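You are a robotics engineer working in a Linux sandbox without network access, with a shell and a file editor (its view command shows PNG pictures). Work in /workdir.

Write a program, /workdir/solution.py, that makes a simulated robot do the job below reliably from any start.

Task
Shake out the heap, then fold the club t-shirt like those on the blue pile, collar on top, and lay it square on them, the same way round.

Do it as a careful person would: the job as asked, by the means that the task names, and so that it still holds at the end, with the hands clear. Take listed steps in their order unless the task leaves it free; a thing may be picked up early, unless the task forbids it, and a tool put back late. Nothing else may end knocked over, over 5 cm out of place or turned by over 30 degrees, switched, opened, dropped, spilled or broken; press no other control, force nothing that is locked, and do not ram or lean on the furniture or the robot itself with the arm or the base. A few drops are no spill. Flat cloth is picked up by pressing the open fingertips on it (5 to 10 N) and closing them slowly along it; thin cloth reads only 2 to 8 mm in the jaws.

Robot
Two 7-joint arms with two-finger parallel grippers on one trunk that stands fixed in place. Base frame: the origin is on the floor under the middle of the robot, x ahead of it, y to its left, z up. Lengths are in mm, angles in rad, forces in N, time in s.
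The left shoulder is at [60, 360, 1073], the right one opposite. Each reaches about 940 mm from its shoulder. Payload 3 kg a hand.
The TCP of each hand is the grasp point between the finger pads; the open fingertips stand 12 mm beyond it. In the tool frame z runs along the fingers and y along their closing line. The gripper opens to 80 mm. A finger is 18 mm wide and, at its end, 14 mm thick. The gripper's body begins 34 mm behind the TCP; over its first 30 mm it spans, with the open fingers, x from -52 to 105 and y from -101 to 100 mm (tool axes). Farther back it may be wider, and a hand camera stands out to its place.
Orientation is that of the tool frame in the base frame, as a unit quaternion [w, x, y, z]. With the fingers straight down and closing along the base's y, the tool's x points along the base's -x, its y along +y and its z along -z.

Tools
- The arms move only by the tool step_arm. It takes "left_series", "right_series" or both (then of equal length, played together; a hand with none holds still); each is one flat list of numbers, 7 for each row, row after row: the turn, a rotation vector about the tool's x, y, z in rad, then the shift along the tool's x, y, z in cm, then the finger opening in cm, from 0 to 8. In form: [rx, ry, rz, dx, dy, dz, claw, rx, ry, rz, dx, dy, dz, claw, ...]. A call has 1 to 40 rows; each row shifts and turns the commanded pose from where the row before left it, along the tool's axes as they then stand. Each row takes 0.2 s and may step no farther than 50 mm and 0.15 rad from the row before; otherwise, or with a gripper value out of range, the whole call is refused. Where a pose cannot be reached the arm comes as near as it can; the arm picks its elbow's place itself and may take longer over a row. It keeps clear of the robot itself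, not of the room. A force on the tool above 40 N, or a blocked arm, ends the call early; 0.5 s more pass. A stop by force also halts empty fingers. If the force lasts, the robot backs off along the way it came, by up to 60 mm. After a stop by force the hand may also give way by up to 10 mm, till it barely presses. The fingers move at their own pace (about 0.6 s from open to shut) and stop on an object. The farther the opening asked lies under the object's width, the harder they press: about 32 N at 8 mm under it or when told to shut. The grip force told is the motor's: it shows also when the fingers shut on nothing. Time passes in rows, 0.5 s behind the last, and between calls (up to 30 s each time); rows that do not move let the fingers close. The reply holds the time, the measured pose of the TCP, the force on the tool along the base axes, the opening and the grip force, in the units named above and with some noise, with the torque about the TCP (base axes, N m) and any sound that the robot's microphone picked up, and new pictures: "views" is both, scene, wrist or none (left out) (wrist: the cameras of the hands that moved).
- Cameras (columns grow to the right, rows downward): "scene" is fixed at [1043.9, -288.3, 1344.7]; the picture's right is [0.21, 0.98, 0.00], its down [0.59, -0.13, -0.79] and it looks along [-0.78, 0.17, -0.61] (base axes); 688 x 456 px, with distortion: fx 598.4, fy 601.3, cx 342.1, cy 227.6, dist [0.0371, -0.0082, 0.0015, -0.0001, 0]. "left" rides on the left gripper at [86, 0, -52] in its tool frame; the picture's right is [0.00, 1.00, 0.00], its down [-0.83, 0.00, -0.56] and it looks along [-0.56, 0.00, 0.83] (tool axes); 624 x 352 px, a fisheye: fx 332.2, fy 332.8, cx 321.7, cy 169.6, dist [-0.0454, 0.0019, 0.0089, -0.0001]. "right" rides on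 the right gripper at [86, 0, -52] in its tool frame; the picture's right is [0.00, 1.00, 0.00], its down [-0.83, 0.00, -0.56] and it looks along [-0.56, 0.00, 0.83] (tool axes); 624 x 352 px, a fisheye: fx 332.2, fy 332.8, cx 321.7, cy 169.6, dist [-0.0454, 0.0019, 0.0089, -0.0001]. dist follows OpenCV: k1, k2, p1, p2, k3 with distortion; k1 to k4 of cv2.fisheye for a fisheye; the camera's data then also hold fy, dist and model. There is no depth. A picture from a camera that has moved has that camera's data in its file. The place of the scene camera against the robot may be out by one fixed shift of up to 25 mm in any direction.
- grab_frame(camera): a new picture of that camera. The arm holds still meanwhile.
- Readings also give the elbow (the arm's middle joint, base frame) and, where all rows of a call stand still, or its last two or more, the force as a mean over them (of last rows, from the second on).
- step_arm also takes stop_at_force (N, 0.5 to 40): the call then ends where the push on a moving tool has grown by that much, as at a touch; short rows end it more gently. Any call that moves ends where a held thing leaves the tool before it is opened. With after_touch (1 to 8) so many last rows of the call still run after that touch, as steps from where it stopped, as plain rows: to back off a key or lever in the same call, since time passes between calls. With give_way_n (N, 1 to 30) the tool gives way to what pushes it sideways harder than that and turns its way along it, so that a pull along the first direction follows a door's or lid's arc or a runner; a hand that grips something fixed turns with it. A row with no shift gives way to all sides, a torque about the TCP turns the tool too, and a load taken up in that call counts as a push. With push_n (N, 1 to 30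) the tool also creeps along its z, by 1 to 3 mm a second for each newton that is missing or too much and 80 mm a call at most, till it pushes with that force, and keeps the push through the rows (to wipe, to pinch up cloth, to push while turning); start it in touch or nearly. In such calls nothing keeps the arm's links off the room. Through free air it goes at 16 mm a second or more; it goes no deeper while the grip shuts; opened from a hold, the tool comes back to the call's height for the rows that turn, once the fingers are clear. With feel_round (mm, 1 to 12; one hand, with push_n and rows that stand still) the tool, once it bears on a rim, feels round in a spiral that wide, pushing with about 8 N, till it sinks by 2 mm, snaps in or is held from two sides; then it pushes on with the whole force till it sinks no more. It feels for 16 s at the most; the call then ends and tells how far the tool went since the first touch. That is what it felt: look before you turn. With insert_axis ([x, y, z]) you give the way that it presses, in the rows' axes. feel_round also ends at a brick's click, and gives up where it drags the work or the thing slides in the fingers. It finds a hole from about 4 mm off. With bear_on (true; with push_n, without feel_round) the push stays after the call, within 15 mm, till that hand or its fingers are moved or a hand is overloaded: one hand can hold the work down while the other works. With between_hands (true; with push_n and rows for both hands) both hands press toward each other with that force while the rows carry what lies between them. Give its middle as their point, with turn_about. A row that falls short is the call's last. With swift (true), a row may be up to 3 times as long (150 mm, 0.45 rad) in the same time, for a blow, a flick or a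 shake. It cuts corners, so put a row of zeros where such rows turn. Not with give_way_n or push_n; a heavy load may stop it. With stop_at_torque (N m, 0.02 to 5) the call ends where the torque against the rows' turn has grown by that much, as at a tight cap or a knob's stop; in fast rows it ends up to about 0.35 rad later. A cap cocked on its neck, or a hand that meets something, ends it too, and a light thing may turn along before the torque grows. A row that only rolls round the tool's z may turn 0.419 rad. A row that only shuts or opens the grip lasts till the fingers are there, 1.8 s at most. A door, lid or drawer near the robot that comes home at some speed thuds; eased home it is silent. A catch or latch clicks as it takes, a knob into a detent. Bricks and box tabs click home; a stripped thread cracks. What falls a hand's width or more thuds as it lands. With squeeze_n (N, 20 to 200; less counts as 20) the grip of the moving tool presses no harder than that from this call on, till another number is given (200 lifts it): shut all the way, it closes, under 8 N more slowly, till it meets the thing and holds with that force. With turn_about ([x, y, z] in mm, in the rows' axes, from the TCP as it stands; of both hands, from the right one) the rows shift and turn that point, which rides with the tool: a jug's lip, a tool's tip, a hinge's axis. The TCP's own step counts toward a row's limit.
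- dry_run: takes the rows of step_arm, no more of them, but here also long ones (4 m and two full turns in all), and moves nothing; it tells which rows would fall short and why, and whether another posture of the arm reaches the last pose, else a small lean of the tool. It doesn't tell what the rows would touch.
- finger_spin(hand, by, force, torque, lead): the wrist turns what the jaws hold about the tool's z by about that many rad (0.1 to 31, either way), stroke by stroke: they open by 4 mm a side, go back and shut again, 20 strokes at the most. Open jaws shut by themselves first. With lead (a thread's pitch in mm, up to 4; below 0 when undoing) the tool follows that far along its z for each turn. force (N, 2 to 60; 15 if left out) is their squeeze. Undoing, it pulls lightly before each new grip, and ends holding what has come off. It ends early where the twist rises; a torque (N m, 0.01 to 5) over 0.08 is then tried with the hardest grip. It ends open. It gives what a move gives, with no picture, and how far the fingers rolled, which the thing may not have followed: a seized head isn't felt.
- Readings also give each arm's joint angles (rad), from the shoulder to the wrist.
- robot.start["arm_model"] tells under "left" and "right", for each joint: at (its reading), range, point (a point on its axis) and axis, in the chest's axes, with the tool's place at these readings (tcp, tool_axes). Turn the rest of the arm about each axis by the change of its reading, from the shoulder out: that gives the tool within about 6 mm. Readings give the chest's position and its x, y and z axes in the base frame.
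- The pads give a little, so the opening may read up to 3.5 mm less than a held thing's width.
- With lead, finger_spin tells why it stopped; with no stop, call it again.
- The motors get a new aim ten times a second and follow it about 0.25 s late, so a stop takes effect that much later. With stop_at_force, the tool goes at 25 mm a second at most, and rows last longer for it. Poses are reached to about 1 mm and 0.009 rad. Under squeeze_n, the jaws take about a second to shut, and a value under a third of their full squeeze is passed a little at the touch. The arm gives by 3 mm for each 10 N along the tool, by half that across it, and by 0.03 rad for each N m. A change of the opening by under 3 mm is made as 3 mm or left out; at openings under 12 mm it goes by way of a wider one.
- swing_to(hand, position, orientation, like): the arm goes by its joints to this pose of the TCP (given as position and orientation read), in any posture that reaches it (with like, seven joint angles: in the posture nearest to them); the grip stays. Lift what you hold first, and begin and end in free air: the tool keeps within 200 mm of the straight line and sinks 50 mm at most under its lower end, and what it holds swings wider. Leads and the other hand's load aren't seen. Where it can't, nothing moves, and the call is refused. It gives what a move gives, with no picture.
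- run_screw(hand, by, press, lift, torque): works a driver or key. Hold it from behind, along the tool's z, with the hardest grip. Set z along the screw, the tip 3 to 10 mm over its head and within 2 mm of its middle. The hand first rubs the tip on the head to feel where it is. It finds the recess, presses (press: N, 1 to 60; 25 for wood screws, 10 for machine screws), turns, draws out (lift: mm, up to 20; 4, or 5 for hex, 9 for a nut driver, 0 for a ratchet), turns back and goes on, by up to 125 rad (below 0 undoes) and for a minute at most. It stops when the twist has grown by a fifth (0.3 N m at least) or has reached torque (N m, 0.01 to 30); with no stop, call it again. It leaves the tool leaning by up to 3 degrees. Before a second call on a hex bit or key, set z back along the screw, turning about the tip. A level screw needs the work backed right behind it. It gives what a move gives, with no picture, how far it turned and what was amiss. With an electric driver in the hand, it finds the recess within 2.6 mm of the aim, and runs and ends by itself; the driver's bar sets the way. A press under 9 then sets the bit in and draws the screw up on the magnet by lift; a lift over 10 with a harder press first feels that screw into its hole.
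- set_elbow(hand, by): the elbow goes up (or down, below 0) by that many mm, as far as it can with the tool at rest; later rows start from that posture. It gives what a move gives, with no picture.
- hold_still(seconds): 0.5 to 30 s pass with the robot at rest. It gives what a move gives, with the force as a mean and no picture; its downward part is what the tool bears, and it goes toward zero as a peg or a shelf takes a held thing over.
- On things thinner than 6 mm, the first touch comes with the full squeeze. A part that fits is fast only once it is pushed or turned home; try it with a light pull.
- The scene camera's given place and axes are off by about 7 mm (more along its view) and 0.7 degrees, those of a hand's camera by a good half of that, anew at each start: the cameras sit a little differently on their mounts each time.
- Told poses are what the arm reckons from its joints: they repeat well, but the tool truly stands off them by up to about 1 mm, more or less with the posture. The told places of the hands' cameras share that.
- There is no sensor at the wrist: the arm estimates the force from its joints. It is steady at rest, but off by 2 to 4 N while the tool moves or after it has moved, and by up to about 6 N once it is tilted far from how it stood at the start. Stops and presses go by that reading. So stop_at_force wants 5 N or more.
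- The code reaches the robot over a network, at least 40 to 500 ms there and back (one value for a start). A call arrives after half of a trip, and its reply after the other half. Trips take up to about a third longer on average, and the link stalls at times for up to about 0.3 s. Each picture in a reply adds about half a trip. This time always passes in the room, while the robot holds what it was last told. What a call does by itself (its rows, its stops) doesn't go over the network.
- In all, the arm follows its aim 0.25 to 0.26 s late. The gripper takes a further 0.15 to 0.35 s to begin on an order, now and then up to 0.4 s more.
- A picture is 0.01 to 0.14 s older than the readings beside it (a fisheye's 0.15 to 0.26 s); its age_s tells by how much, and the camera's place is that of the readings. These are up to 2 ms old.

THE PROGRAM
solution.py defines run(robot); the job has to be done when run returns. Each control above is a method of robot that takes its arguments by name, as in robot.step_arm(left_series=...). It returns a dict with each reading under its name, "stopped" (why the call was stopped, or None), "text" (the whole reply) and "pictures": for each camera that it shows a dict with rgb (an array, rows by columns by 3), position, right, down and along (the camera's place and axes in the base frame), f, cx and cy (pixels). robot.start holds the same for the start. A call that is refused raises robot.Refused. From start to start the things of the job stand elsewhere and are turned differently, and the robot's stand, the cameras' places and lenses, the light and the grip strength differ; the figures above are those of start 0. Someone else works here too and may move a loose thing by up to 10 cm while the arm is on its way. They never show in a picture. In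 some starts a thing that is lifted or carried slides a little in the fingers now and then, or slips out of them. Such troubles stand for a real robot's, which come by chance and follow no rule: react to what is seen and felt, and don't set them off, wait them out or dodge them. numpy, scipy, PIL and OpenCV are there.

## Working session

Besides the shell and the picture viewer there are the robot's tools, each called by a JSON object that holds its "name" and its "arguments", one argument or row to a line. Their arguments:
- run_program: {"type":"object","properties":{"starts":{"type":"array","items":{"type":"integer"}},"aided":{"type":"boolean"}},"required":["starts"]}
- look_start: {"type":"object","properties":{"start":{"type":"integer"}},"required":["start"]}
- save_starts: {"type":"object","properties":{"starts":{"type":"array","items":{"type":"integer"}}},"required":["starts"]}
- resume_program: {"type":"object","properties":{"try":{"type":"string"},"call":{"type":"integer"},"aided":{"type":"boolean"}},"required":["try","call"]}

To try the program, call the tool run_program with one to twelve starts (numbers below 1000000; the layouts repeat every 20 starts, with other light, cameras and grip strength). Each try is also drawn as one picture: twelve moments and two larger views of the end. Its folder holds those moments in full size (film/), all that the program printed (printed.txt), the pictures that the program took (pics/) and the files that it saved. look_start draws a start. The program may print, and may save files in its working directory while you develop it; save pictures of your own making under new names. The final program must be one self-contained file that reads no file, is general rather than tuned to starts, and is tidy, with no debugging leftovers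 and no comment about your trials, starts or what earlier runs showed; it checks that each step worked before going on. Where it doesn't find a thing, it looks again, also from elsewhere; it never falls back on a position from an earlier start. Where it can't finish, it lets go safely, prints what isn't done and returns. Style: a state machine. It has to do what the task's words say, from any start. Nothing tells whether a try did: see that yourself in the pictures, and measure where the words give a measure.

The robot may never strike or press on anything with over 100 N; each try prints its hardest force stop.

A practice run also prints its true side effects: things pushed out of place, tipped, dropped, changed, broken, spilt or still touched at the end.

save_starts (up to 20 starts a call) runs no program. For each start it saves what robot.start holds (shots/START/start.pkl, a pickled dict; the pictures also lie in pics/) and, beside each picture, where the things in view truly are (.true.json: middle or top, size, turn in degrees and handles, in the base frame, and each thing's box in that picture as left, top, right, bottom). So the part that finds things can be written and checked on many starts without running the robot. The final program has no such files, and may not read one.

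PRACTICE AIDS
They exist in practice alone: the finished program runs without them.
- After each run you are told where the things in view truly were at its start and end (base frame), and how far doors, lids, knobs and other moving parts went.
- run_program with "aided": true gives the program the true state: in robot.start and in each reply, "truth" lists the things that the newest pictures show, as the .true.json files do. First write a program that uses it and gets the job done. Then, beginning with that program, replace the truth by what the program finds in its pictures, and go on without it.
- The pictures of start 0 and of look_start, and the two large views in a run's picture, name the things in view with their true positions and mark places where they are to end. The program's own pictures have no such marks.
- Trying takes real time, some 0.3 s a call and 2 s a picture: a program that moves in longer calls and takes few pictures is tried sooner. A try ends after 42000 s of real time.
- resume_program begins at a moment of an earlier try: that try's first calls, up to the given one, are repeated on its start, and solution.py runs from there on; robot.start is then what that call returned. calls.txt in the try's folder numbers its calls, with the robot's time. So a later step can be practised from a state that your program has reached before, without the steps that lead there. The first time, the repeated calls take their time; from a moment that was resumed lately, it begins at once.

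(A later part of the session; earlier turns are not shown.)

View /workdir/view/a.png

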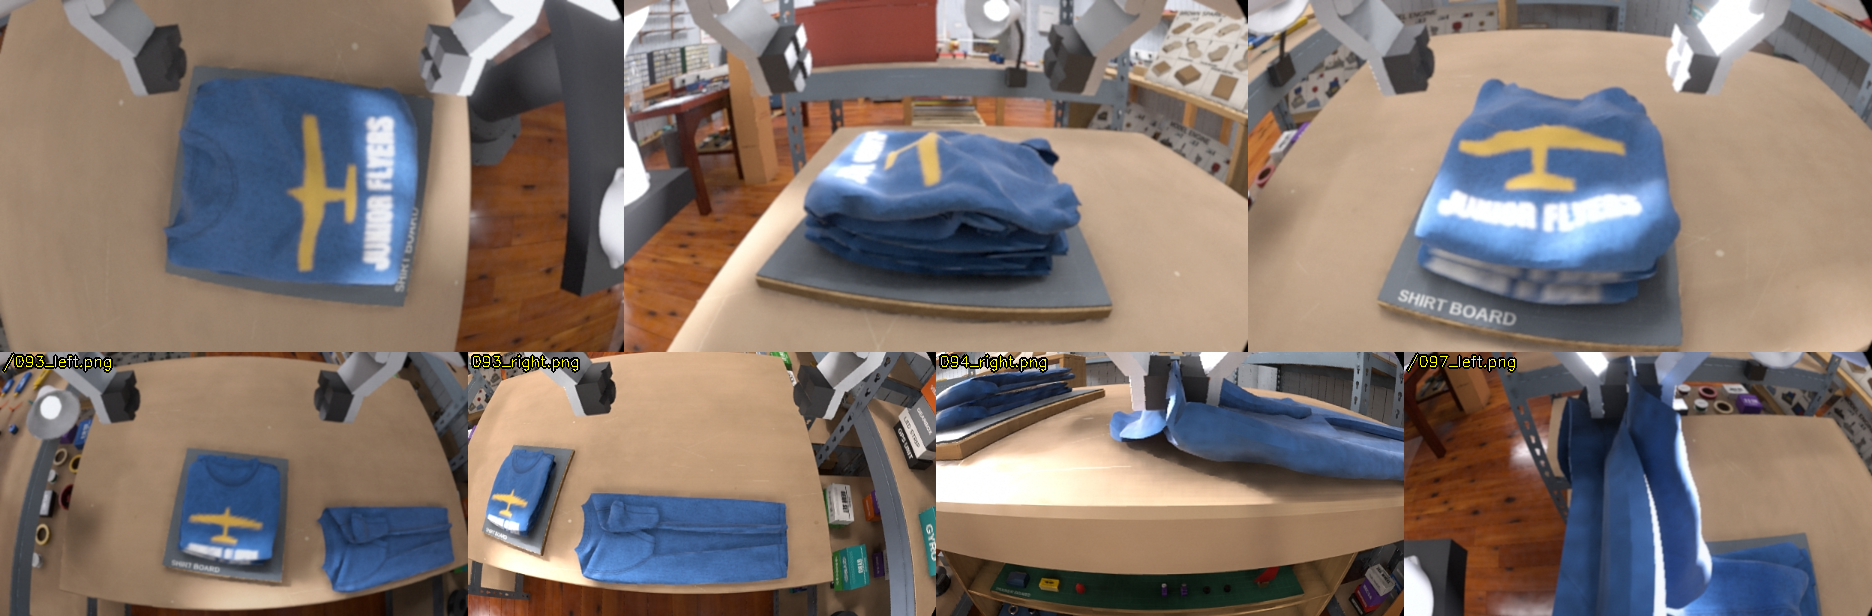

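```bash
cd /workdir; ls; wc -l core.py tools/*.py; ls runs | tail -20
```

```text
batch
core.py
dev.py
f1.txt
f2.txt
fruns
lab
meter.txt
pics
runs
shots
sim
solution.py
start0
tools
view
 1176 core.py
   12 tools/ed.py
   36 tools/exp.py
   33 tools/geo.py
    7 tools/last.py
   93 tools/lib.py
    6 tools/meter.py
   15 tools/mont.py
   10 tools/pile.py
   13 tools/pushtest.py
    8 tools/show.py
   43 tools/tail.py
   10 tools/top.py
   19 tools/tops.py
   52 tools/variant_a.py
 1533 total
011_start1
011_start4
012_start1
013_start4
014_start4
015_start4
016_start20
016_start22
016_start26
016_start28
016_start29
016_start30
016_start35
016_start38
017_start7
017_start9
018_start9
019_start9
020_start9
exp006.py
```

```bash
cd /workdir; sed -n 1,520p core.py
```

```text
"""Shakes out a t-shirt, folds it like those on the pile and lays it on them.

The pile's board is slid aside to free the table. The shirt is hung from its lowest corners, then
shaken and laid out by pairs of corners until it lies open, crosswise and face up. Lifted on the
line of one side fold, it folds there by its own weight and is laid face down. The other side is
folded over. The strip is lifted by its shoulders and laid on the pile in two halves, collar on
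top. The board is slid back.
Lengths are in mm, angles in degrees.
"""
from collections import namedtuple
from itertools import product

import cv2
import numpy as np
from scipy.ndimage import map_coordinates
from scipy.optimize import least_squares
from scipy.spatial.transform import Rotation

HANDS = ('left', 'right')
SIDE = {'left': 1, 'right': -1}
OTHER = {'left': 'right', 'right': 'left'}
SHOULDER = {h: np.array([60., 360. * SIDE[h], 1073.]) for h in HANDS}
DOWN = np.diag([-1., 1., -1.])          # fingers straight down, closing along y
CAMERA = np.array([86., 0., -52.])      # a hand's camera in its tool frame
WRIST_NEAREST, WRIST_FARTHEST = 350, 690
WRIST_ROOM = 244                        # least distance between the two wrists
PINCH_REACH = 826
ELBOW_TURN = 0.3                        # third joint, in rad: elbows a little inward, off the shelves
ONE_CORNER = 5.6                        # a thicker hold has more than one corner in it
TIME_LIMIT = 1300                       # seconds

TABLE, BOARD_TOP, PILE_TOP = 740., 755., 796.
TABLE_NEAR, TABLE_RIGHT, TABLE_LEFT = 420., -520., 730.
BOARD_SIZE, FOLDED_SIZE = (300., 260.), (244., 215.)
BOARD_ASIDE = (575., 400., 0.)
LAMP_ZONE = (625., 470.)                # the fingers keep out of the table's far left part
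LAY_REACH = 805
LAY_Y = -110.                           # where the shirt is hung and trailed out
STRIP_Y = -160.                         # where it is folded
FOLD = 109.                             # from the shirt's middle line to a side fold
HEM_FOLD = FOLD - 21                    # the hem end is folded narrower, to lie hidden
BEND = 16.                              # a fold comes to lie this far short of the pinched line

# Half of the shirt's outline: (from the hem towards the collar, from the middle line).
HEM, ARMPIT, CUFF, SLEEVE, SEAM, NECK, NAPE = (np.array(p, float) for p in (
    (0, 166), (285, 167), (277, 206), (364, 263), (437, 152), (482, 56), (467, 0)))
CREST = 460.                            # how far up the shirt a side fold ends
OPEN_HALF = np.array([HEM, ARMPIT, CUFF, SLEEVE, SEAM, NECK, NAPE])
FOLDED_HALF = np.array([(0, HEM_FOLD), (CREST, FOLD), NECK, NAPE])
COLLAR = np.array([(465, 90), NECK, NAPE, NECK * (1, -1), (465, -90)])
OPEN_AREA = 184000.
EMBLEM = np.array([319., 0.])

# What is held together with a hem corner: the part, 1 if it is on the same side of the shirt, how
# far the shirt then hangs down, and costs of laying it away from the robot and towards it.
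PARTNERS = (('sleeve', 1, 480, (0, 35)), ('shoulder', 1, 400, (55, 10)), ('hem', -1, 460, (45, 200)))
Hold = namedtuple('Hold', 'cost part away hem_hand depth places')

CELL = 2.
GX, GY = np.meshgrid(np.arange(300, 1100, CELL), np.arange(-620, 820, CELL), indexing='ij')
GRID = np.stack([GX, GY], -1)
ON_TABLE = (GX > TABLE_NEAR - 25) & (GY > TABLE_RIGHT) & (GY < TABLE_LEFT)


class Lost(Exception):
    """A move went wrong, or the cloth is not in a hand that should hold it."""


class Stuck(Exception):
    """The job cannot go on."""


# ---------------------------------------------------------------- geometry

def V(*values):
    return np.array(values, float)


def norm(v):
    return np.linalg.norm(v, axis=-1)


def unit(v):
    return np.asarray(v, float) / (norm(v) + 1e-9)


def at(p, z):
    return V(p[0], p[1], z)


def heading(v):
    return np.degrees(np.arctan2(v[1], v[0]))


def towards(angle):
    return V(np.cos(np.radians(angle)), np.sin(np.radians(angle)))


def wrap(angle, middle=0., period=360.):
    return (angle - middle + period / 2) % period - period / 2 + middle


def turn(axis, angle):
    return cv2.Rodrigues(V(*axis) * np.radians(angle))[0]


def rotvec(R):
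    return Rotation.from_matrix(R).as_rotvec()


def turned(angle, vectors):
    return np.asarray(vectors, float) @ turn([0, 0, 1], angle)[:2, :2].T


def to_table(pose, points):
    """Points given in the frame of pose = (x, y, heading), as places on the table."""
    return pose[:2] + turned(pose[2], points)


def to_local(pose, points):
    return turned(-pose[2], points - pose[:2])


def rectangle(size):
    return np.array([(1, 1), (-1, 1), (-1, -1), (1, -1)]) * V(*size) / 2


def within(errors, limits):
    return all(np.abs(errors) < limits)


def outline(left, right):
    return np.vstack([left, right[-2::-1] * [1, -1]])


# ---------------------------------------------------------------- arms

def tool(yaw, pitch=0.):
    """Fingers down, turned by yaw; with pitch above 0 they lean away from the camera's side."""
    return turn([0, 0, 1], yaw) @ turn([0, -1, 0], pitch) @ DOWN


def tipped(R, way, angle):
    """The tool R with its fingers leaning farther along a level way."""
    return turn([way[1], -way[0], 0], angle) @ R


def wrist(p, R):
    return p - 207 * R[:, 2]


def radial(hand, p):
    return unit(p[:2] - SHOULDER[hand][:2])


def stretch(hand, p):
    return norm(p[:2] - SHOULDER[hand][:2])


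def overreach(hand, p, R):
    """How far the arm falls short of the pose."""
    arm = wrist(p, R) - SHOULDER[hand]
    along = arm @ R[:, 2]
    return np.hypot(along, norm(arm - along * R[:, 2]) - 88) - WRIST_FARTHEST


def lean(hand, p, R):
    """The tool R, leaning to or from the shoulder no more than the arm's reach demands."""
    for _ in range(45):
        outward = tipped(R, radial(hand, p), 2)
        if overreach(hand, p, R) > max(overreach(hand, p, outward) + 1, 0):
            R = outward
        elif norm(wrist(p, R) - SHOULDER[hand]) < WRIST_NEAREST:
            R = tipped(R, radial(hand, p), -2)
        else:
            break
    return R


def postures(places, yaws, tilt=np.eye(3)):
    """The tools for hands at places: upright or tilted, as far as their reach and each other allow.
    The hand that is nearer to its shoulder gives way, the more so where the other arm passes over it."""
    tools = {h: lean(h, p, tilt @ tool(yaws[h])) for h, p in places.items()}
    if len(places) == 2:
        inward = {h: unit((places[OTHER[h]] - places[h])[:2]) for h in HANDS}
        ahead = {h: inward[h] @ radial(h, places[h]) for h in HANDS}
        ease = {h: max(ahead[h], 0.01) for h in HANDS}
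        room = WRIST_ROOM + 28 * min(*ahead.values(), 0) ** 4
        for _ in range(40):
            if norm(np.subtract(*(wrist(places[h], tools[h]) for h in HANDS))) > room:
                break
            tools = {h: tipped(tools[h], inward[h], ease[h] / sum(ease.values())) for h in HANDS}
    return tools


def easy_yaw(hand, p):
    """The yaw from which the hand can turn about 150 degrees either way."""
    return heading(radial(hand, p)) - 46


class Arms:
    """Collects rows for both hands and plays them with step_arm."""

    def __init__(self, robot):
        self.robot, self.reply = robot, robot.start
        self.pose = {h: self.measured(h) for h in HANDS}
        self.yaw = {h: self.yaw_of(h) for h in HANDS}
        self.gap = {h: 80. for h in HANDS}
        self.rows = {h: [] for h in HANDS}

    def measured(self, hand):
        w, x, y, z = self.reply[hand + '_orientation']
        return V(*self.reply[hand + '_position']), Rotation.from_quat([x, y, z, w]).as_matrix()

    def yaw_of(self, hand):
        p, R = self.pose[hand]
        return wrap(heading(R[:, 1]) - 90, easy_yaw(hand, p))

    def pos(self, hand):
        return self.pose[hand][0].copy()

    def span(self):
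        return self.pos('left') - self.pos('right')

    def thickness(self, hand):
        return self.reply[hand + '_finger_gap']

    def holds(self, hand):
        return self.gap[hand] == 0 and 0.9 < self.thickness(hand) < 32

    def row(self, hand, p, R):
        p0, R0 = self.pose[hand]
        self.rows[hand].append([*rotvec(R0.T @ R), *(R0.T @ (p - p0) / 10), self.gap[hand] / 10])
        self.pose[hand] = p, R

    def wait(self, hands, rows=0):
        """The hands stand still until all collected rows have run, and for some rows more."""
        end = max(map(len, self.rows.values())) + rows
        for h in hands:
            while len(self.rows[h]) < end:
                self.row(h, *self.pose[h])

    def grip(self, hands, gap):
        self.wait(hands)
        self.gap.update({h: gap for h in hands})
        self.wait(hands, 1)

    def lines(self, goals, yaws, tools):
        """For each hand, seven poses on the straight way to its goal."""
        shares = np.linspace(0, 1, 7)
        places = {h: np.linspace(self.pos(h), V(*goal), 7) for h, goal in goals.items()}
        leans = [postures({h: places[h][k] for h in goals},
                          {h: self.yaw[h] + share * (yaws[h] - self.yaw[h]) for h in goals})
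                 for k, share in enumerate(shares)]
        lines = {}
        for h in goals:
            first = rotvec(self.pose[h][1] @ leans[0][h].T)
            last = rotvec(tools[h] @ leans[-1][h].T) if h in tools else np.zeros(3)
            extra = Rotation.from_rotvec(np.linspace(first, last, 7))
            lines[h] = places[h], extra * Rotation.from_matrix([pair[h] for pair in leans])
        return lines

    def move(self, goals, yaws=(), tools=(), step=49., rows=1):
        """Straight moves of the hands in goals, which start and arrive together."""
        self.wait(goals)
        yaws = {**self.yaw, **dict(yaws)}
        lines = self.lines(goals, yaws, tools)
        turns = {h: (Rs[:-1].inv() * Rs[1:]).as_rotvec() for h, (_, Rs) in lines.items()}
        costs = [np.maximum(norm(np.diff(lines[h][0], axis=0)) / step, norm(turns[h]) / 0.145) for h in goals]
        total = np.r_[0, np.cumsum(np.max(costs, axis=0) + 1e-9)]
        rows = max(rows, int(np.ceil(total[-1] - 1e-6)))
        for s in np.interp(np.linspace(0, total[-1], rows + 1)[1:], total, np.arange(7)):
            k = min(int(s), 5)
            for h, (places, Rs) in lines.items():
                R = Rs[k] * Rotation.from_rotvec(turns[h][k] * (s - k))
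                self.row(h, places[k] + (places[k + 1] - places[k]) * (s - k), R.as_matrix())
        self.yaw = yaws

    def to(self, hand, p, yaw=None, R=None, **options):
        self.move({hand: p}, {} if yaw is None else {hand: yaw}, {} if R is None else {hand: R}, **options)

    def shift(self, hands, by, **options):
        self.move({h: self.pos(h) + by for h in hands}, tools={h: self.pose[h][1] for h in hands}, **options)

    def travel(self, goals, yaws, tools):
        """Moves empty hands. Where they start or end close together, they pass side by side."""
        for places, turned in (({h: self.pos(h) for h in goals}, self.yaw), (goals, yaws)):
            if len(goals) == 2 and norm(places['left'] - places['right']) < 255:
                apart = 260 - (places['left'] - places['right'])[1]
                self.move({h: p + (0, SIDE[h] * apart / 2, 70) for h, p in places.items()}, turned)
        self.move(goals, yaws, tools)

    def swing(self, hand, p, R, joints):
        x, y, z, w = Rotation.from_matrix(R).as_quat()
        try:
            self.reply = self.robot.swing_to(hand=hand, position=p.tolist(), orientation=[w, x, y, z], like=[*joints])
        except self.robot.Refused:
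            return
        self.pose[hand] = self.measured(hand)
        self.yaw[hand] = self.yaw_of(hand)

    def tuck(self, hand, slack):
        """Brings back the elbow, which creeps sideways as the hand turns and leans."""
        joints = V(*self.reply[hand + '_joint angles'])
        creep = joints[2] - ELBOW_TURN
        if abs(creep) > slack:
            self.swing(hand, *self.pose[hand], joints + creep * V(1, 0, -1, 0, 0, 0, 0))

    def unwind(self, hand, p, R):
        """Puts right the posture of an arm raised to p, whose wrist may have turned over.
        Tells whether the hand was at p before."""
        there = norm(self.measured(hand)[0] - p) < 25
        if there and abs(self.reply[hand + '_joint angles'][4]) < 1.8:
            self.tuck(hand, 0.23)
        else:
            azimuth = np.radians(-SIDE[hand] * heading(radial(hand, p)))
            self.swing(hand, p, R, (azimuth - ELBOW_TURN, 0., ELBOW_TURN, 1.7, 0., 1.65, azimuth))
        return there

    def play(self, views=None, **options):
        """Sends the collected rows; tells whether they all ran as planned."""
        moved = [h for h in HANDS if self.rows[h]]
        self.wait(moved)
        rows, self.rows = self.rows, {h: [] for h in HANDS}
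        count, ran = max(map(len, rows.values())), True
        for i in range(0, count, 40):
            series = {h + '_series': np.ravel(rows[h][i:i + 40]).tolist() for h in moved}
            if views and i + 40 >= count:
                series['views'] = views
            self.reply = self.robot.step_arm(**series, **options)
            if self.reply['stopped'] or 'meet the other arm' in self.reply['text']:
                ran = False
                break
        for h in moved:
            (p, R), (true_p, true_R) = self.pose[h], self.measured(h)
            off, askew = norm(true_p - p), norm(rotvec(true_R.T @ R)) > 0.015
            ran = ran and off < 60
            self.pose[h] = true_p if not ran or off > 6 else p, true_R if askew else R
            if askew:
                self.yaw[h] = self.yaw_of(h)
        return ran


# ---------------------------------------------------------------- vision

def project(camera, points):
    """Pixel coordinates of points in a hand's fisheye picture."""
    d = points - V(*camera['position'])
    x, y, z = (d @ V(*camera[axis]) for axis in ('right', 'down', 'along'))
    r = np.hypot(x, y) + 1e-9
    angle = np.arctan2(r, z)
    scale = angle * np.polyval([*camera['dist'][3::-1], 1], angle ** 2) / r
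    u, v = camera['f'] * x * scale + camera['cx'], camera['fy'] * y * scale + camera['cy']
    return (np.where(angle < 1.25, c, -1e4).astype(np.float32) for c in (u, v))


class PlanView:
    """What the hand cameras show on a level plane at height z, as masks over GRID. If the
    board's pose is given, what the pile on it hides is left out."""

    def __init__(self, cameras, z, board=None):
        views, votes = 0, 0
        for camera in cameras:
            u, v = project(camera, np.dstack([GX, GY, np.full_like(GX, z)]))
            rows, columns = camera['rgb'].shape[:2]
            aside = np.abs(u - camera['cx'])
            fingers = (v > 228) & (aside > 80) & (aside < 160 + 0.9 * (v - 228))
            seen = (u > 1) & (u < columns - 2) & (v > 1) & (v < rows - 2) & ~fingers & ON_TABLE
            if board is not None:
                foot, eye = to_table(board, rectangle(V(*FOLDED_SIZE) + 36)), V(*camera['position'])
                top = eye[:2] + (foot - eye[:2]) * (eye[2] - z) / (eye[2] - PILE_TOP)
                seen &= ~paint(cv2.convexHull(np.float32([*foot, *top]))[:, 0])
            picture = cv2.GaussianBlur(camera['rgb'], (0, 0), 0.7)
            r, g, b = cv2.split(cv2.remap(picture, u, v, cv2.INTER_LINEAR).astype(np.float32))
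            blueness = (b - r) / (b + r + 12)
            blueness -= np.percentile(blueness[seen], 35) if seen.any() else 0
            votes = votes + seen * np.array([blueness > 0.40, blueness > 0.17, blueness < -0.06])
            views = views + seen
        self.seen = views > 0
        self.blue, self.covered = (votes[:2] == views) & self.seen
        self.yellow = votes[2] > 0


def morph(mask, operation, size):
    return cv2.morphologyEx(mask.astype(np.uint8), operation, np.ones((size, size))) > 0


def largest(mask):
    """The largest connected part of a mask, with its holes filled."""
    mask = morph(morph(mask, cv2.MORPH_CLOSE, 3), cv2.MORPH_OPEN, 3).astype(np.uint8)
    contours = cv2.findContours(mask, cv2.RETR_EXTERNAL, cv2.CHAIN_APPROX_NONE)[0]
    return cv2.drawContours(np.zeros_like(mask), sorted(contours, key=cv2.contourArea)[-1:], -1, 1, -1) > 0


def paint(polygon):
    cells = (polygon - GRID[0, 0])[:, ::-1] / CELL
    return cv2.fillPoly(np.zeros(GX.shape, np.uint8), [np.int32(np.round(cells))], 1) > 0


def area(mask):
    return mask.sum() * CELL ** 2


def along_edges(polygon, spacing=6.):
    return np.vstack([np.linspace(p, q, int(norm(q - p) / spacing) + 1, endpoint=False)
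                      for p, q in zip(polygon, np.roll(polygon, -1, 0))])


def edge_distance(mask):
    """A function giving the distance of table places from the mask's edge, below 0 inside."""
    outside, inside = (cv2.distanceTransform(m.astype(np.uint8), cv2.DIST_L2, 5) for m in (~mask, mask))
    field = cv2.GaussianBlur(CELL * np.clip(outside - inside, -500, 500), (0, 0), 1).astype(float)
    return lambda p: map_coordinates(field, ((p - GRID[0, 0]) / CELL).T, order=1, mode='nearest')


def fit_outline(polygon, mask, headings):
    """The pose (x, y, heading) in which the polygon best matches the mask."""
    coarse, half, shrink = 4 * CELL, 48, 4
    small = cv2.resize(mask.astype(np.float32), None, fx=1 / shrink, fy=1 / shrink, interpolation=cv2.INTER_AREA)
    small, middle, best = np.pad(small, half), polygon.mean(0), (-np.inf, None)
    for angle in headings:
        corners = to_table(V(0, 0, angle), polygon - middle)
        inside = np.zeros((2 * half + 1,) * 2, np.float32)
        cv2.fillPoly(inside, [np.int32(np.round(corners[:, ::-1] / coarse + half))], 1)
        weights = 2 * inside - cv2.dilate(inside, np.ones((11, 11)))
        _, score, _, (column, row) = cv2.minMaxLoc(cv2.matchTemplate(small, weights, cv2.TM_CCORR))
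        if score > best[0]:
            place = GRID[0, 0] + coarse * V(row, column) + (coarse - CELL) / 2
            best = score, V(*to_table(V(*place, angle), -middle), angle)
    distance, points = edge_distance(mask), along_edges(polygon)
    points = points[to_table(best[1], points)[:, 0] > TABLE_NEAR]
    return least_squares(lambda pose: distance(to_table(pose, points)), best[1], loss='cauchy', f_scale=5.,
                         x_scale=[1, 1, 0.3], max_nfev=30).x


class Outline:
    """An outline as points along its edge, each with the way out of it."""

    def __init__(self, left, right):
        self.polygon = outline(left, right)
        points = along_edges(self.polygon)
        steps = np.roll(points, -1, 0) - points
        self.edge, self.outward = points + steps / 2, turned(90, steps / norm(steps)[:, None])


OPEN = Outline(OPEN_HALF, OPEN_HALF)


def trust(angle):
    """What each edge point of the open shirt counts. One that faces away from the robot may be a fold."""
    return np.interp(turned(angle, OPEN.outward)[:, 0], (0.6, 0.9), (1, 0.4))


class Shirt:
    """The shirt as it lies on the table."""

    def __init__(self, mask, view):
        edge = np.searchsorted(GX[:, 0], TABLE_NEAR + 4)
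        self.mask, self.points = mask, GRID[mask]
        self.overhung = mask[np.maximum(np.arange(len(mask)), edge)]    # carried on past the table's edge
        self.distance = edge_distance(self.overhung)
        self.share = area(mask) / OPEN_AREA
        emblem = morph(mask, cv2.MORPH_ERODE, 9) & view.yellow
        self.face_up = area(emblem) > 250
        self.emblem = GRID[emblem].mean(0) if self.face_up else None

    def guesses(self):
        """Rough poses in which the open outline follows much of the edge and leaves out little."""
        coarse, half, middle, found = 3 * CELL, 54, V(220, 0), []
        small = cv2.resize(self.overhung.astype(np.float32), None, fx=1 / 3, fy=1 / 3, interpolation=cv2.INTER_AREA)
        small = np.pad(small, half, 'edge')
        for angle in range(0, 360, 5):
            def cells(points):
                return np.int32(np.round(turned(angle, points - middle) / coarse + half))

            weights = np.zeros((2 * half + 1,) * 2, np.float32)
            cv2.fillPoly(weights, [cells(OPEN.polygon)[:, ::-1]], 0.1)
            for side in (1, -1):
                np.add.at(weights, tuple(cells(OPEN.edge - side * 8 * OPEN.outward).T), side * trust(angle))
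            _, score, _, (column, row) = cv2.minMaxLoc(cv2.matchTemplate(small, weights, cv2.TM_CCORR))
            found.append((score, V(*GRID[0, 0] + coarse * V(row, column) + CELL - turned(angle, middle), angle)))
        peaks = [f for k, f in enumerate(found) if f[0] >= max(found[k - 1][0], found[(k + 1) % len(found)][0])]
        return [pose for _, pose in sorted(peaks, key=lambda f: -f[0])[:8]]

    def follows(self, pose, slack):
        """For each edge point of the open outline, whether the shirt's edge runs there (0 to 1)."""
        places, outward = to_table(pose, OPEN.edge), 6 * turned(pose[2], OPEN.outward)
        rise = self.distance(places + outward) - self.distance(places - outward)
        near = np.clip(1.6 - np.abs(self.distance(places)) / slack, 0, 1)
        return near * np.clip((rise - 8.5) / 2, 0, 1) * (places[:, 0] > TABLE_NEAR)

    def locate(self):
        """The pose of the part that lies flat: the hem's middle and the way to the collar."""
        fits = []
        for pose in self.guesses():
            for slack in (14, 9):
                start, weights = pose, self.follows(pose, slack) * trust(pose[2])
                pose = least_squares(lambda p: np.r_[weights * self.distance(to_table(p, OPEN.edge)), 0.3 * (p - start)],
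                                     start, loss='soft_l1', f_scale=3., max_nfev=10).x
            left_out = area(self.mask & ~paint(to_table(pose, OPEN.edge + 10 * OPEN.outward)))
            score = self.follows(pose, 9) @ trust(pose[2]) - left_out / 360
            if self.face_up:
                score += np.interp(norm(to_local(pose, self.emblem) - EMBLEM), (30, 90), (33, 0))
            fits.append((score, pose))
        return max(fits, key=lambda fit: fit[0])[1]

    def misfit(self, pose, points):
        """How far the edge is from points of the outline. Past the table's edge, cloth must hang."""
        places = to_table(pose, points)
        distance = self.distance(places)
        return np.where(places[:, 0] > TABLE_NEAR + 15, np.abs(distance), distance).max(initial=0)

    def inside(self, p):
        """A place to pinch the edge at p, and the way into the cloth."""
        inward = unit(self.points[norm(self.points - p) < 45].mean(0) - p)
        return np.maximum(p + 20 * inward, (TABLE_NEAR + 22, -np.inf)), inward

    def outermost(self, direction, near=None):
        around = self.points
        if near is not None:
```

```bash
cd /workdir; sed -n 520,860p core.py
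```

```text
        if near is not None:
            distance = norm(around - near)
            around = around[distance < distance.min() + 50]
        depth = around @ unit(direction)
        return around[depth > depth.max() - 3].mean(0)

    def sharpest_corner(self, angles):
        corners = [self.inside(self.outermost(towards(angle))) for angle in angles]
        return min(corners, key=lambda corner: (norm(self.points - corner[0]) < 55).sum())

    def part(self, pose, name, side):
        """Where to pinch a hem corner, a sleeve or a shoulder, and by how much that is in doubt."""
        point, outward = {'hem': (HEM, (-1, 1)), 'sleeve': (SLEEVE, (0.5, 1)), 'shoulder': (SEAM, None)}[name]
        point = point * (1, side)
        expected = to_table(pose, point)
        if outward:
            found = self.outermost(turned(pose[2], V(*outward) * (1, side)), expected)
        else:
            rim = self.points[self.distance(self.points) > -3]
            found = rim[np.argmin(norm(rim - expected))]
        clear = self.follows(pose, 16)[norm(OPEN.edge - point) < 50].mean()
        return self.inside(found)[0], 0.7 * norm(found - expected) + 25 * (1 - clear)

    def holds(self, pose):
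        """All holds that the hands can take, with their cost on the way to a shirt that lies face up,
        hem to the right. Only hanging from the hem undoes a fold across the shirt."""
        parts = {(name, side): self.part(pose, name, side) for name, *_ in PARTNERS for side in (1, -1)}
        folded_across = self.misfit(pose, NAPE[None]) > 48
        for (name, same, depth, costs), side, hand in product(PARTNERS, (1, -1), HANDS):
            (corner, doubt), (partner, more) = parts['hem', side], parts[name, side * same]
            places = {hand: corner, OTHER[hand]: partner}
            for away, cost in zip((True, False), costs if can_take(places) else ()):
                ends_face_down = self.face_up ^ (side * same == SIDE[hand]) ^ (not away)
                cost += doubt + more + abs(swing_of(places)) / 10
                if same == 1:
                    cost += 70 * folded_across + (85 if hand == 'left' else 35 * ends_face_down)
                yield Hold(cost, name, away, hand, depth, places)

    def end(self, pose, way, v):
        """How far along the shirt its edge lies at v, towards the hem (way -1) or the collar (1)."""
        local = to_local(pose, self.points)
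        along = way * local[np.abs(local[:, 1] - v) < 8, 0]
        if not len(along):
            raise Lost('the shirt is not where it should be')
        return way * along.max()

    def side(self, pose, way, u):
        """How far from the shirt's middle line its edge lies at u, to the left (way 1) or the right (-1)."""
        return self.end(pose + (0, 0, 90), way, -u)

    def side_line(self, pose, way):
        """The straight line along a folded side: its v at the hem and at the shoulder, and the most
        that the edge departs from it."""
        along = np.linspace(45, 410, 15)
        edge = [self.side(pose, way, u) for u in along]
        line = np.polyfit(along, edge, 1)
        return np.polyval(line, (0, CREST)), np.abs(np.polyval(line, along) - edge).max()

    def first_fold(self, pose):
        """Where to pinch the hem and the shoulder, on the line of the far side's fold."""
        hem, top = -HEM_FOLD - BEND, -FOLD - BEND
        return {'right': to_table(pose, (self.end(pose, -1, hem) + 14, hem)),
                'left': to_table(pose, (self.end(pose, 1, top) - 20, top))}

    def lies_open(self, pose):
        """Whether the shirt lies face up, hem to the right, with its hem, collar and far side flat."""
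        if not self.face_up:
            return False
        parts = (np.linspace((45, -HEM[1]), (235, -HEM[1]), 8), np.linspace((0, 40 - HEM[1]), (0, 80), 8),
                 COLLAR, np.array([SEAM, (418, 180)]) * (1, -1))
        errors = [self.misfit(pose, part) for part in parts]
        errors += [norm(to_local(pose, self.emblem) - EMBLEM), wrap(pose[2] - 90)]
        return within(errors, (22, 24, 20, 22, 45, 40)) and can_take(self.first_fold(pose))


def swing_of(places):
    """How far the hands at places must turn to stand across the robot's front."""
    return wrap(90 - heading(places['left'] - places['right']))


def can_take(places):
    return (all(stretch(h, places[h]) < PINCH_REACH for h in HANDS) and abs(swing_of(places)) < 115
            and norm(places['left'] - places['right']) > 190)


def passes_over(hand, places):
    """Whether this hand's arm, stretched to its place, would lie over the other hand."""
    back, aside = turned(-heading(radial(hand, places[hand])), places[hand] - places[OTHER[hand]])
    return stretch(hand, places[hand]) > 700 and back > 0 and abs(aside) < 130


# ---------------------------------------------------------------- sliding the pile

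PUSHES = (90, -90, 0)       # ways of a push in the board's frame: to its left, its right, ahead


def slid(pose, way, length, swing):
    """The board's pose after a push along an arc that turns it by swing."""
    chord = length * np.sinc(swing / 360)
    course = np.radians(pose[2] + way + swing / 2)
    return np.array([pose[0] + chord * np.cos(course), pose[1] + chord * np.sin(course), pose[2] + swing])


def off_centre(length, swing):
    """How far beside the edge's middle the fingers push, to turn the board by swing."""
    return -np.clip(16000 * np.radians(swing) / (length + 1e-9), -65, 65)


def next_push(pose, errors, least_y):
    """The first of at most two pushes that best cut down the board's errors, or None. The function
    errors(x, y, heading) gives each of them in units of what is good enough."""
    way, length, bend = (a.ravel() for a in np.meshgrid(PUSHES, np.arange(0, 451, 18.), np.linspace(-1, 1, 9)))
    swing = np.degrees(length * bend / 230)
    effort = 0.5 * (length > 0) + length / 600 + np.abs(swing) / 100

    def miss(poses):
        return sum(np.maximum(e - 0.4, 0) ** 2 + 0.3 * e for e in errors(*poses))

    if max(errors(*pose)) < 1:
        return None
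    first = slid(pose, way, length, swing)
    second = slid(first[:, :, None], way, length, swing)
    allowed = (length > 0) & (first[0] > 530) & (first[0] < 720) & (first[1] > least_y) & (first[1] < 430)
    cost = np.where(allowed, effort + 0.02 * np.sqrt(miss(first)) + (effort + miss(second)).min(1), np.inf)
    k = np.argmin(cost)
    return (way[k], length[k], swing[k]) if cost[k] < miss(pose) + 0.3 else None


def off_pose(goal, slack):
    return lambda *pose: [np.abs(pose[k] - goal[k]) / slack[k] for k in range(3)]


def off_placing(least_y):
    """Errors of a board whose pile is to lie left of least_y, and yet in the right hand's reach."""
    def errors(x, y, angle):
        cos, sin = np.cos(np.radians(angle)), np.sin(np.radians(angle))
        reach = np.hypot(x + 80 * cos + 95 * sin - SHOULDER['right'][0], y + 80 * sin - 95 * cos - SHOULDER['right'][1])
        edge = y - (FOLDED_SIZE[1] * cos + FOLDED_SIZE[0] * np.abs(sin)) / 2
        return np.maximum(reach - 805, 0) / 45, np.maximum(least_y + 16 - edge, 0) / 16, np.abs(angle) / 30

    return errors


# ---------------------------------------------------------------- the job

class Job:
    """Each state is a method that does one step, checks it and returns the next state."""

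    def __init__(self, robot):
        self.arms = Arms(robot)
        self.home = self.board = None
        self.shirt = self.shirt_pose = None
        self.holder = self.tip = None
        self.misses = self.hangs = 0
        self.taken = []
        self.placed = False

    # ---- looking

    def look(self, targets):
        """Pictures of places on the table, one for each of the hands in targets."""
        a, R = self.arms, tool(0, -11)
        a.gap.update({h: 80. for h in targets})
        goals = {h: V(x - 165, y, TABLE + 540) - R @ CAMERA for h, (x, y) in targets.items()}
        for _ in range(3):
            a.travel(goals, dict.fromkeys(targets, 0), dict.fromkeys(targets, R))
            a.wait(targets, 1)
            ran, pictures = a.play(views='wrist'), a.reply.get('pictures')
            if all([a.unwind(h, goals[h], R) for h in targets]) and ran:
                return [pictures[h] for h in targets]
        raise Stuck('the hands cannot be raised')

    def rest(self, hand):
        self.arms.to(hand, (400, 40 + 410 * SIDE[hand], 1120), 0)

    def see_pile(self):
        """Finds the board and the pile on it, looking from several places if need be. With the
        shirt on it, the pile hides the board's far edge."""
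        guess = V(640, 150) if self.board is None else self.board[:2]
        face = rectangle(V(*BOARD_SIZE) - 8) + self.placed * np.outer((1, 0, 0, 1), (16, 0))
        for shift in ((0, 0), (0, 0), (0, 150), (0, -120), (80, 0), (0, 300)):
            target = np.clip(guess + shift, (580, 0), (800, 520))
            cameras = self.look({'left': target, 'right': (600, min(target[1] - 300, -190))})[:1]
            view = PlanView(cameras, BOARD_TOP)
            board = fit_outline(face, view.covered, range(-90, 90, 10))
            edges = to_table(board, along_edges(face))
            if np.mean(np.abs(edge_distance(view.covered)(edges)) < (14 if self.placed else 9)) < 0.55:
                continue
            guess = board[:2]
            if norm(guess - target) > 110:
                continue
            emblem = paint(to_table(board, rectangle(V(*FOLDED_SIZE) - 30))) & view.yellow
            if self.board is not None:
                board[2] = wrap(board[2], self.board[2], 180)
            elif emblem.any() and to_local(board, GRID[emblem].mean(0))[0] > 0:
                board[2] = wrap(board[2] + 180)
            self.board = board
            return cameras
        raise Stuck('the pile was not found')

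    def see_shirt(self, targets=None, z=TABLE + 5):
        """Finds the shirt on the table, looking from several places if need be."""
        targets = targets or {'left': (630, 30), 'right': (630, -230)}
        for shift in ((0, 0), (70, -130), (-60, 130)):
            places = {h: V(*p) + shift * V(1, shift[1] * SIDE[h] > 0) for h, p in targets.items()}
            view = PlanView(self.look(places), z, self.board)
            mask = largest(view.blue)
            if area(mask) > 6000:
                self.shirt = Shirt(mask, view)
                return self.shirt
        raise Stuck('the shirt was not found')

    # ---- sliding the pile

    def push(self, way, length, swing):
        """Pushes the board by its edge with the open fingers, as far along the arc as they reach.
        They come in low and slowly where the lamp is near. Tells whether nothing was in the way."""
        a, depth = self.arms, BOARD_SIZE[0 if way == 0 else 1] / 2
        over, shares = PILE_TOP + (65 if self.placed else 34), np.linspace(0, 1, int(length / 33) + 2)

        def fingers(nearer, share, back, z=BOARD_TOP + 2):
            pose = slid(self.board, way, length * share, swing * share) + (0, 0, way)
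            yaw, pitch = (pose[2] - 2 * way, -38 if self.placed else -22) if way else (pose[2], 23)
            aside = np.clip(off_centre(length, swing) + nearer * way / 90, -85, 85)
            return at(to_table(pose, (-depth - 5 - back, aside)), z), yaw, tool(yaw, pitch)

        def reached(hand, nearer):
            return shares[np.cumprod([overreach(hand, *fingers(nearer, s, 9)[::2]) < 0 for s in shares]) > 0]

        x, y, _ = fingers(0, 0, 22)[0]
        near_lamp = y > LAMP_ZONE[1]
        options = [(h, nearer + near_lamp * max(x - LAMP_ZONE[0], 0)) for nearer in (0, 20, 40, 60, 80)
                   for h in (('right',) if way == 0 and y < 280 else ('left',) if way == -90 else HANDS)]
        hand, nearer = max(options, key=lambda option: 33 * len(reached(*option)) - option[1])
        shares = reached(hand, nearer)
        if len(shares) < 2:
            return False
        self.rest(OTHER[hand])
        free = True
        if near_lamp:
            for z in (TABLE + 200, over):
                a.to(hand, *fingers(nearer, 0, -70, z))
            if a.play():
                a.to(hand, *fingers(nearer, 0, 22, over))
                free = a.play(stop_at_force=15)
        else:
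            a.to(hand, *fingers(nearer, 0, 22, TABLE + 170))
        if free:
            for point in ((0, 22), *((share, 9) for share in shares), (shares[-1], 25), (shares[-1], 25, over)):
                a.to(hand, *fingers(nearer, *point))
            free = a.play()
        if free:
            self.board = slid(self.board, way, length * shares[-1], swing * shares[-1])
        a.shift([hand], (0, 0, max(over - a.pos(hand)[2], 0)))
        a.shift([hand], (-50, -50 * (a.pos(hand)[1] > LAMP_ZONE[1]), 40))
        return free

    def slide_pile(self, errors, least_y):
        """Pushes the board until its errors are small, keeping its middle left of least_y."""
        blocked = 0
        for _ in range(6):
            push = next_push(self.board, errors, least_y)
            if push is None or blocked > 1:
                break
            blocked += not self.push(*push)
            self.see_pile()
        return errors(*self.board)

    # ---- handling cloth

    def carry(self, hands, **options):
        """Plays the rows and makes sure that the cloth is still held."""
        ran = self.arms.play(**options)
        if not all(self.arms.holds(h) for h in hands):
            raise Lost('the cloth is not in the fingers')
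        if not ran and 'stop_at_force' not in options:
            raise Lost('a hand was stopped')

    def pinch(self, places, yaws, floor=TABLE):
        """Presses the open fingertips on the cloth, shuts them and lifts a little."""
        a, opening = self.arms, 44.
        holding = {h: a.pos(h) for h in HANDS if a.holds(h) and h not in places}
        tools = postures({**holding, **{h: at(p, floor + 12) for h, p in places.items()}}, {**a.yaw, **yaws})
        above = {h: at(p, floor + 60 + np.abs(tools[h][2]) @ (9, opening / 2 + 7, 12)) for h, p in places.items()}
        a.gap.update(dict.fromkeys(places, opening))
        if holding:
            a.move({**holding, **above}, yaws, tools)
        else:
            a.travel(above, yaws, tools)
        a.shift(places, (0, 0, -48))
        a.shift(places, (0, 0, -12), rows=2)
        a.grip(places, 0.)
        a.shift(places, (0, 0, 22))
        if not a.play():
            if any(a.pos(h)[2] > above[h][2] - 35 for h in places):
                raise Lost('a hand did not get to the cloth')
            a.grip(places, 0.)
            a.shift(places, (0, 0, 22))
        self.carry([*holding, *places])

    def pinch_along(self, places, line, swing=0.):
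        """Pinches {hand: place} as pegs would along a line, so that the hands can then turn by
        swing. A hand that has to lean far closes across its lean instead."""
        yaws = {h: heading(radial(h, p)) if stretch(h, p) > 780 else
                wrap(heading(line), easy_yaw(h, p) + 5 - swing / 2, 180) for h, p in places.items()}
        self.pinch(places, yaws)

    def pinch_pair(self, places):
        """Pinches with both hands. A hand that is in the other arm's way goes first and steps aside."""
        line, swing = places['left'] - places['right'], swing_of(places)
        for far, near in OTHER.items():
            if passes_over(far, places):
                self.rest(far)
                self.pinch_along({near: places[near]}, line, swing)
                length = 0.93 * norm(line)
                aside = SIDE[far] * np.degrees(np.arcsin(min(170 / length, 0.7)))
                self.arms.to(near, at(places[far] - length * turned(aside, radial(far, places[far])), TABLE + 80))
                places = {far: places[far]}
                break
        self.pinch_along(places, line, swing)

    def shake(self, hands):
        a = self.arms
        a.wait(hands)
        for h in hands:
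            p, R = a.pose[h]
            for swing in (-1, -1.3, -0.3, 0.6, 0, -1, -1.3, -0.6, 0):
                a.row(h, p + V(70 * swing, 0, -25 * abs(swing)), R)
        self.carry(hands, swift=True)

    def let_go(self, hands):
        self.arms.grip(hands, 40.)
        self.arms.shift(hands, (0, 0, 90))

    def put_down(self, goals, way, pitch=20., stroke=22.):
        """Brings the held edge down to goals with the fingers pointing a little along way, lets
        go and strokes the edge flat that way."""
        a, tilt = self.arms, tipped(np.eye(3), way, pitch)
        a.move(goals, tools=postures(goals, a.yaw, tilt), step=28)
        self.carry(HANDS)
        a.grip(HANDS, 32.)
```

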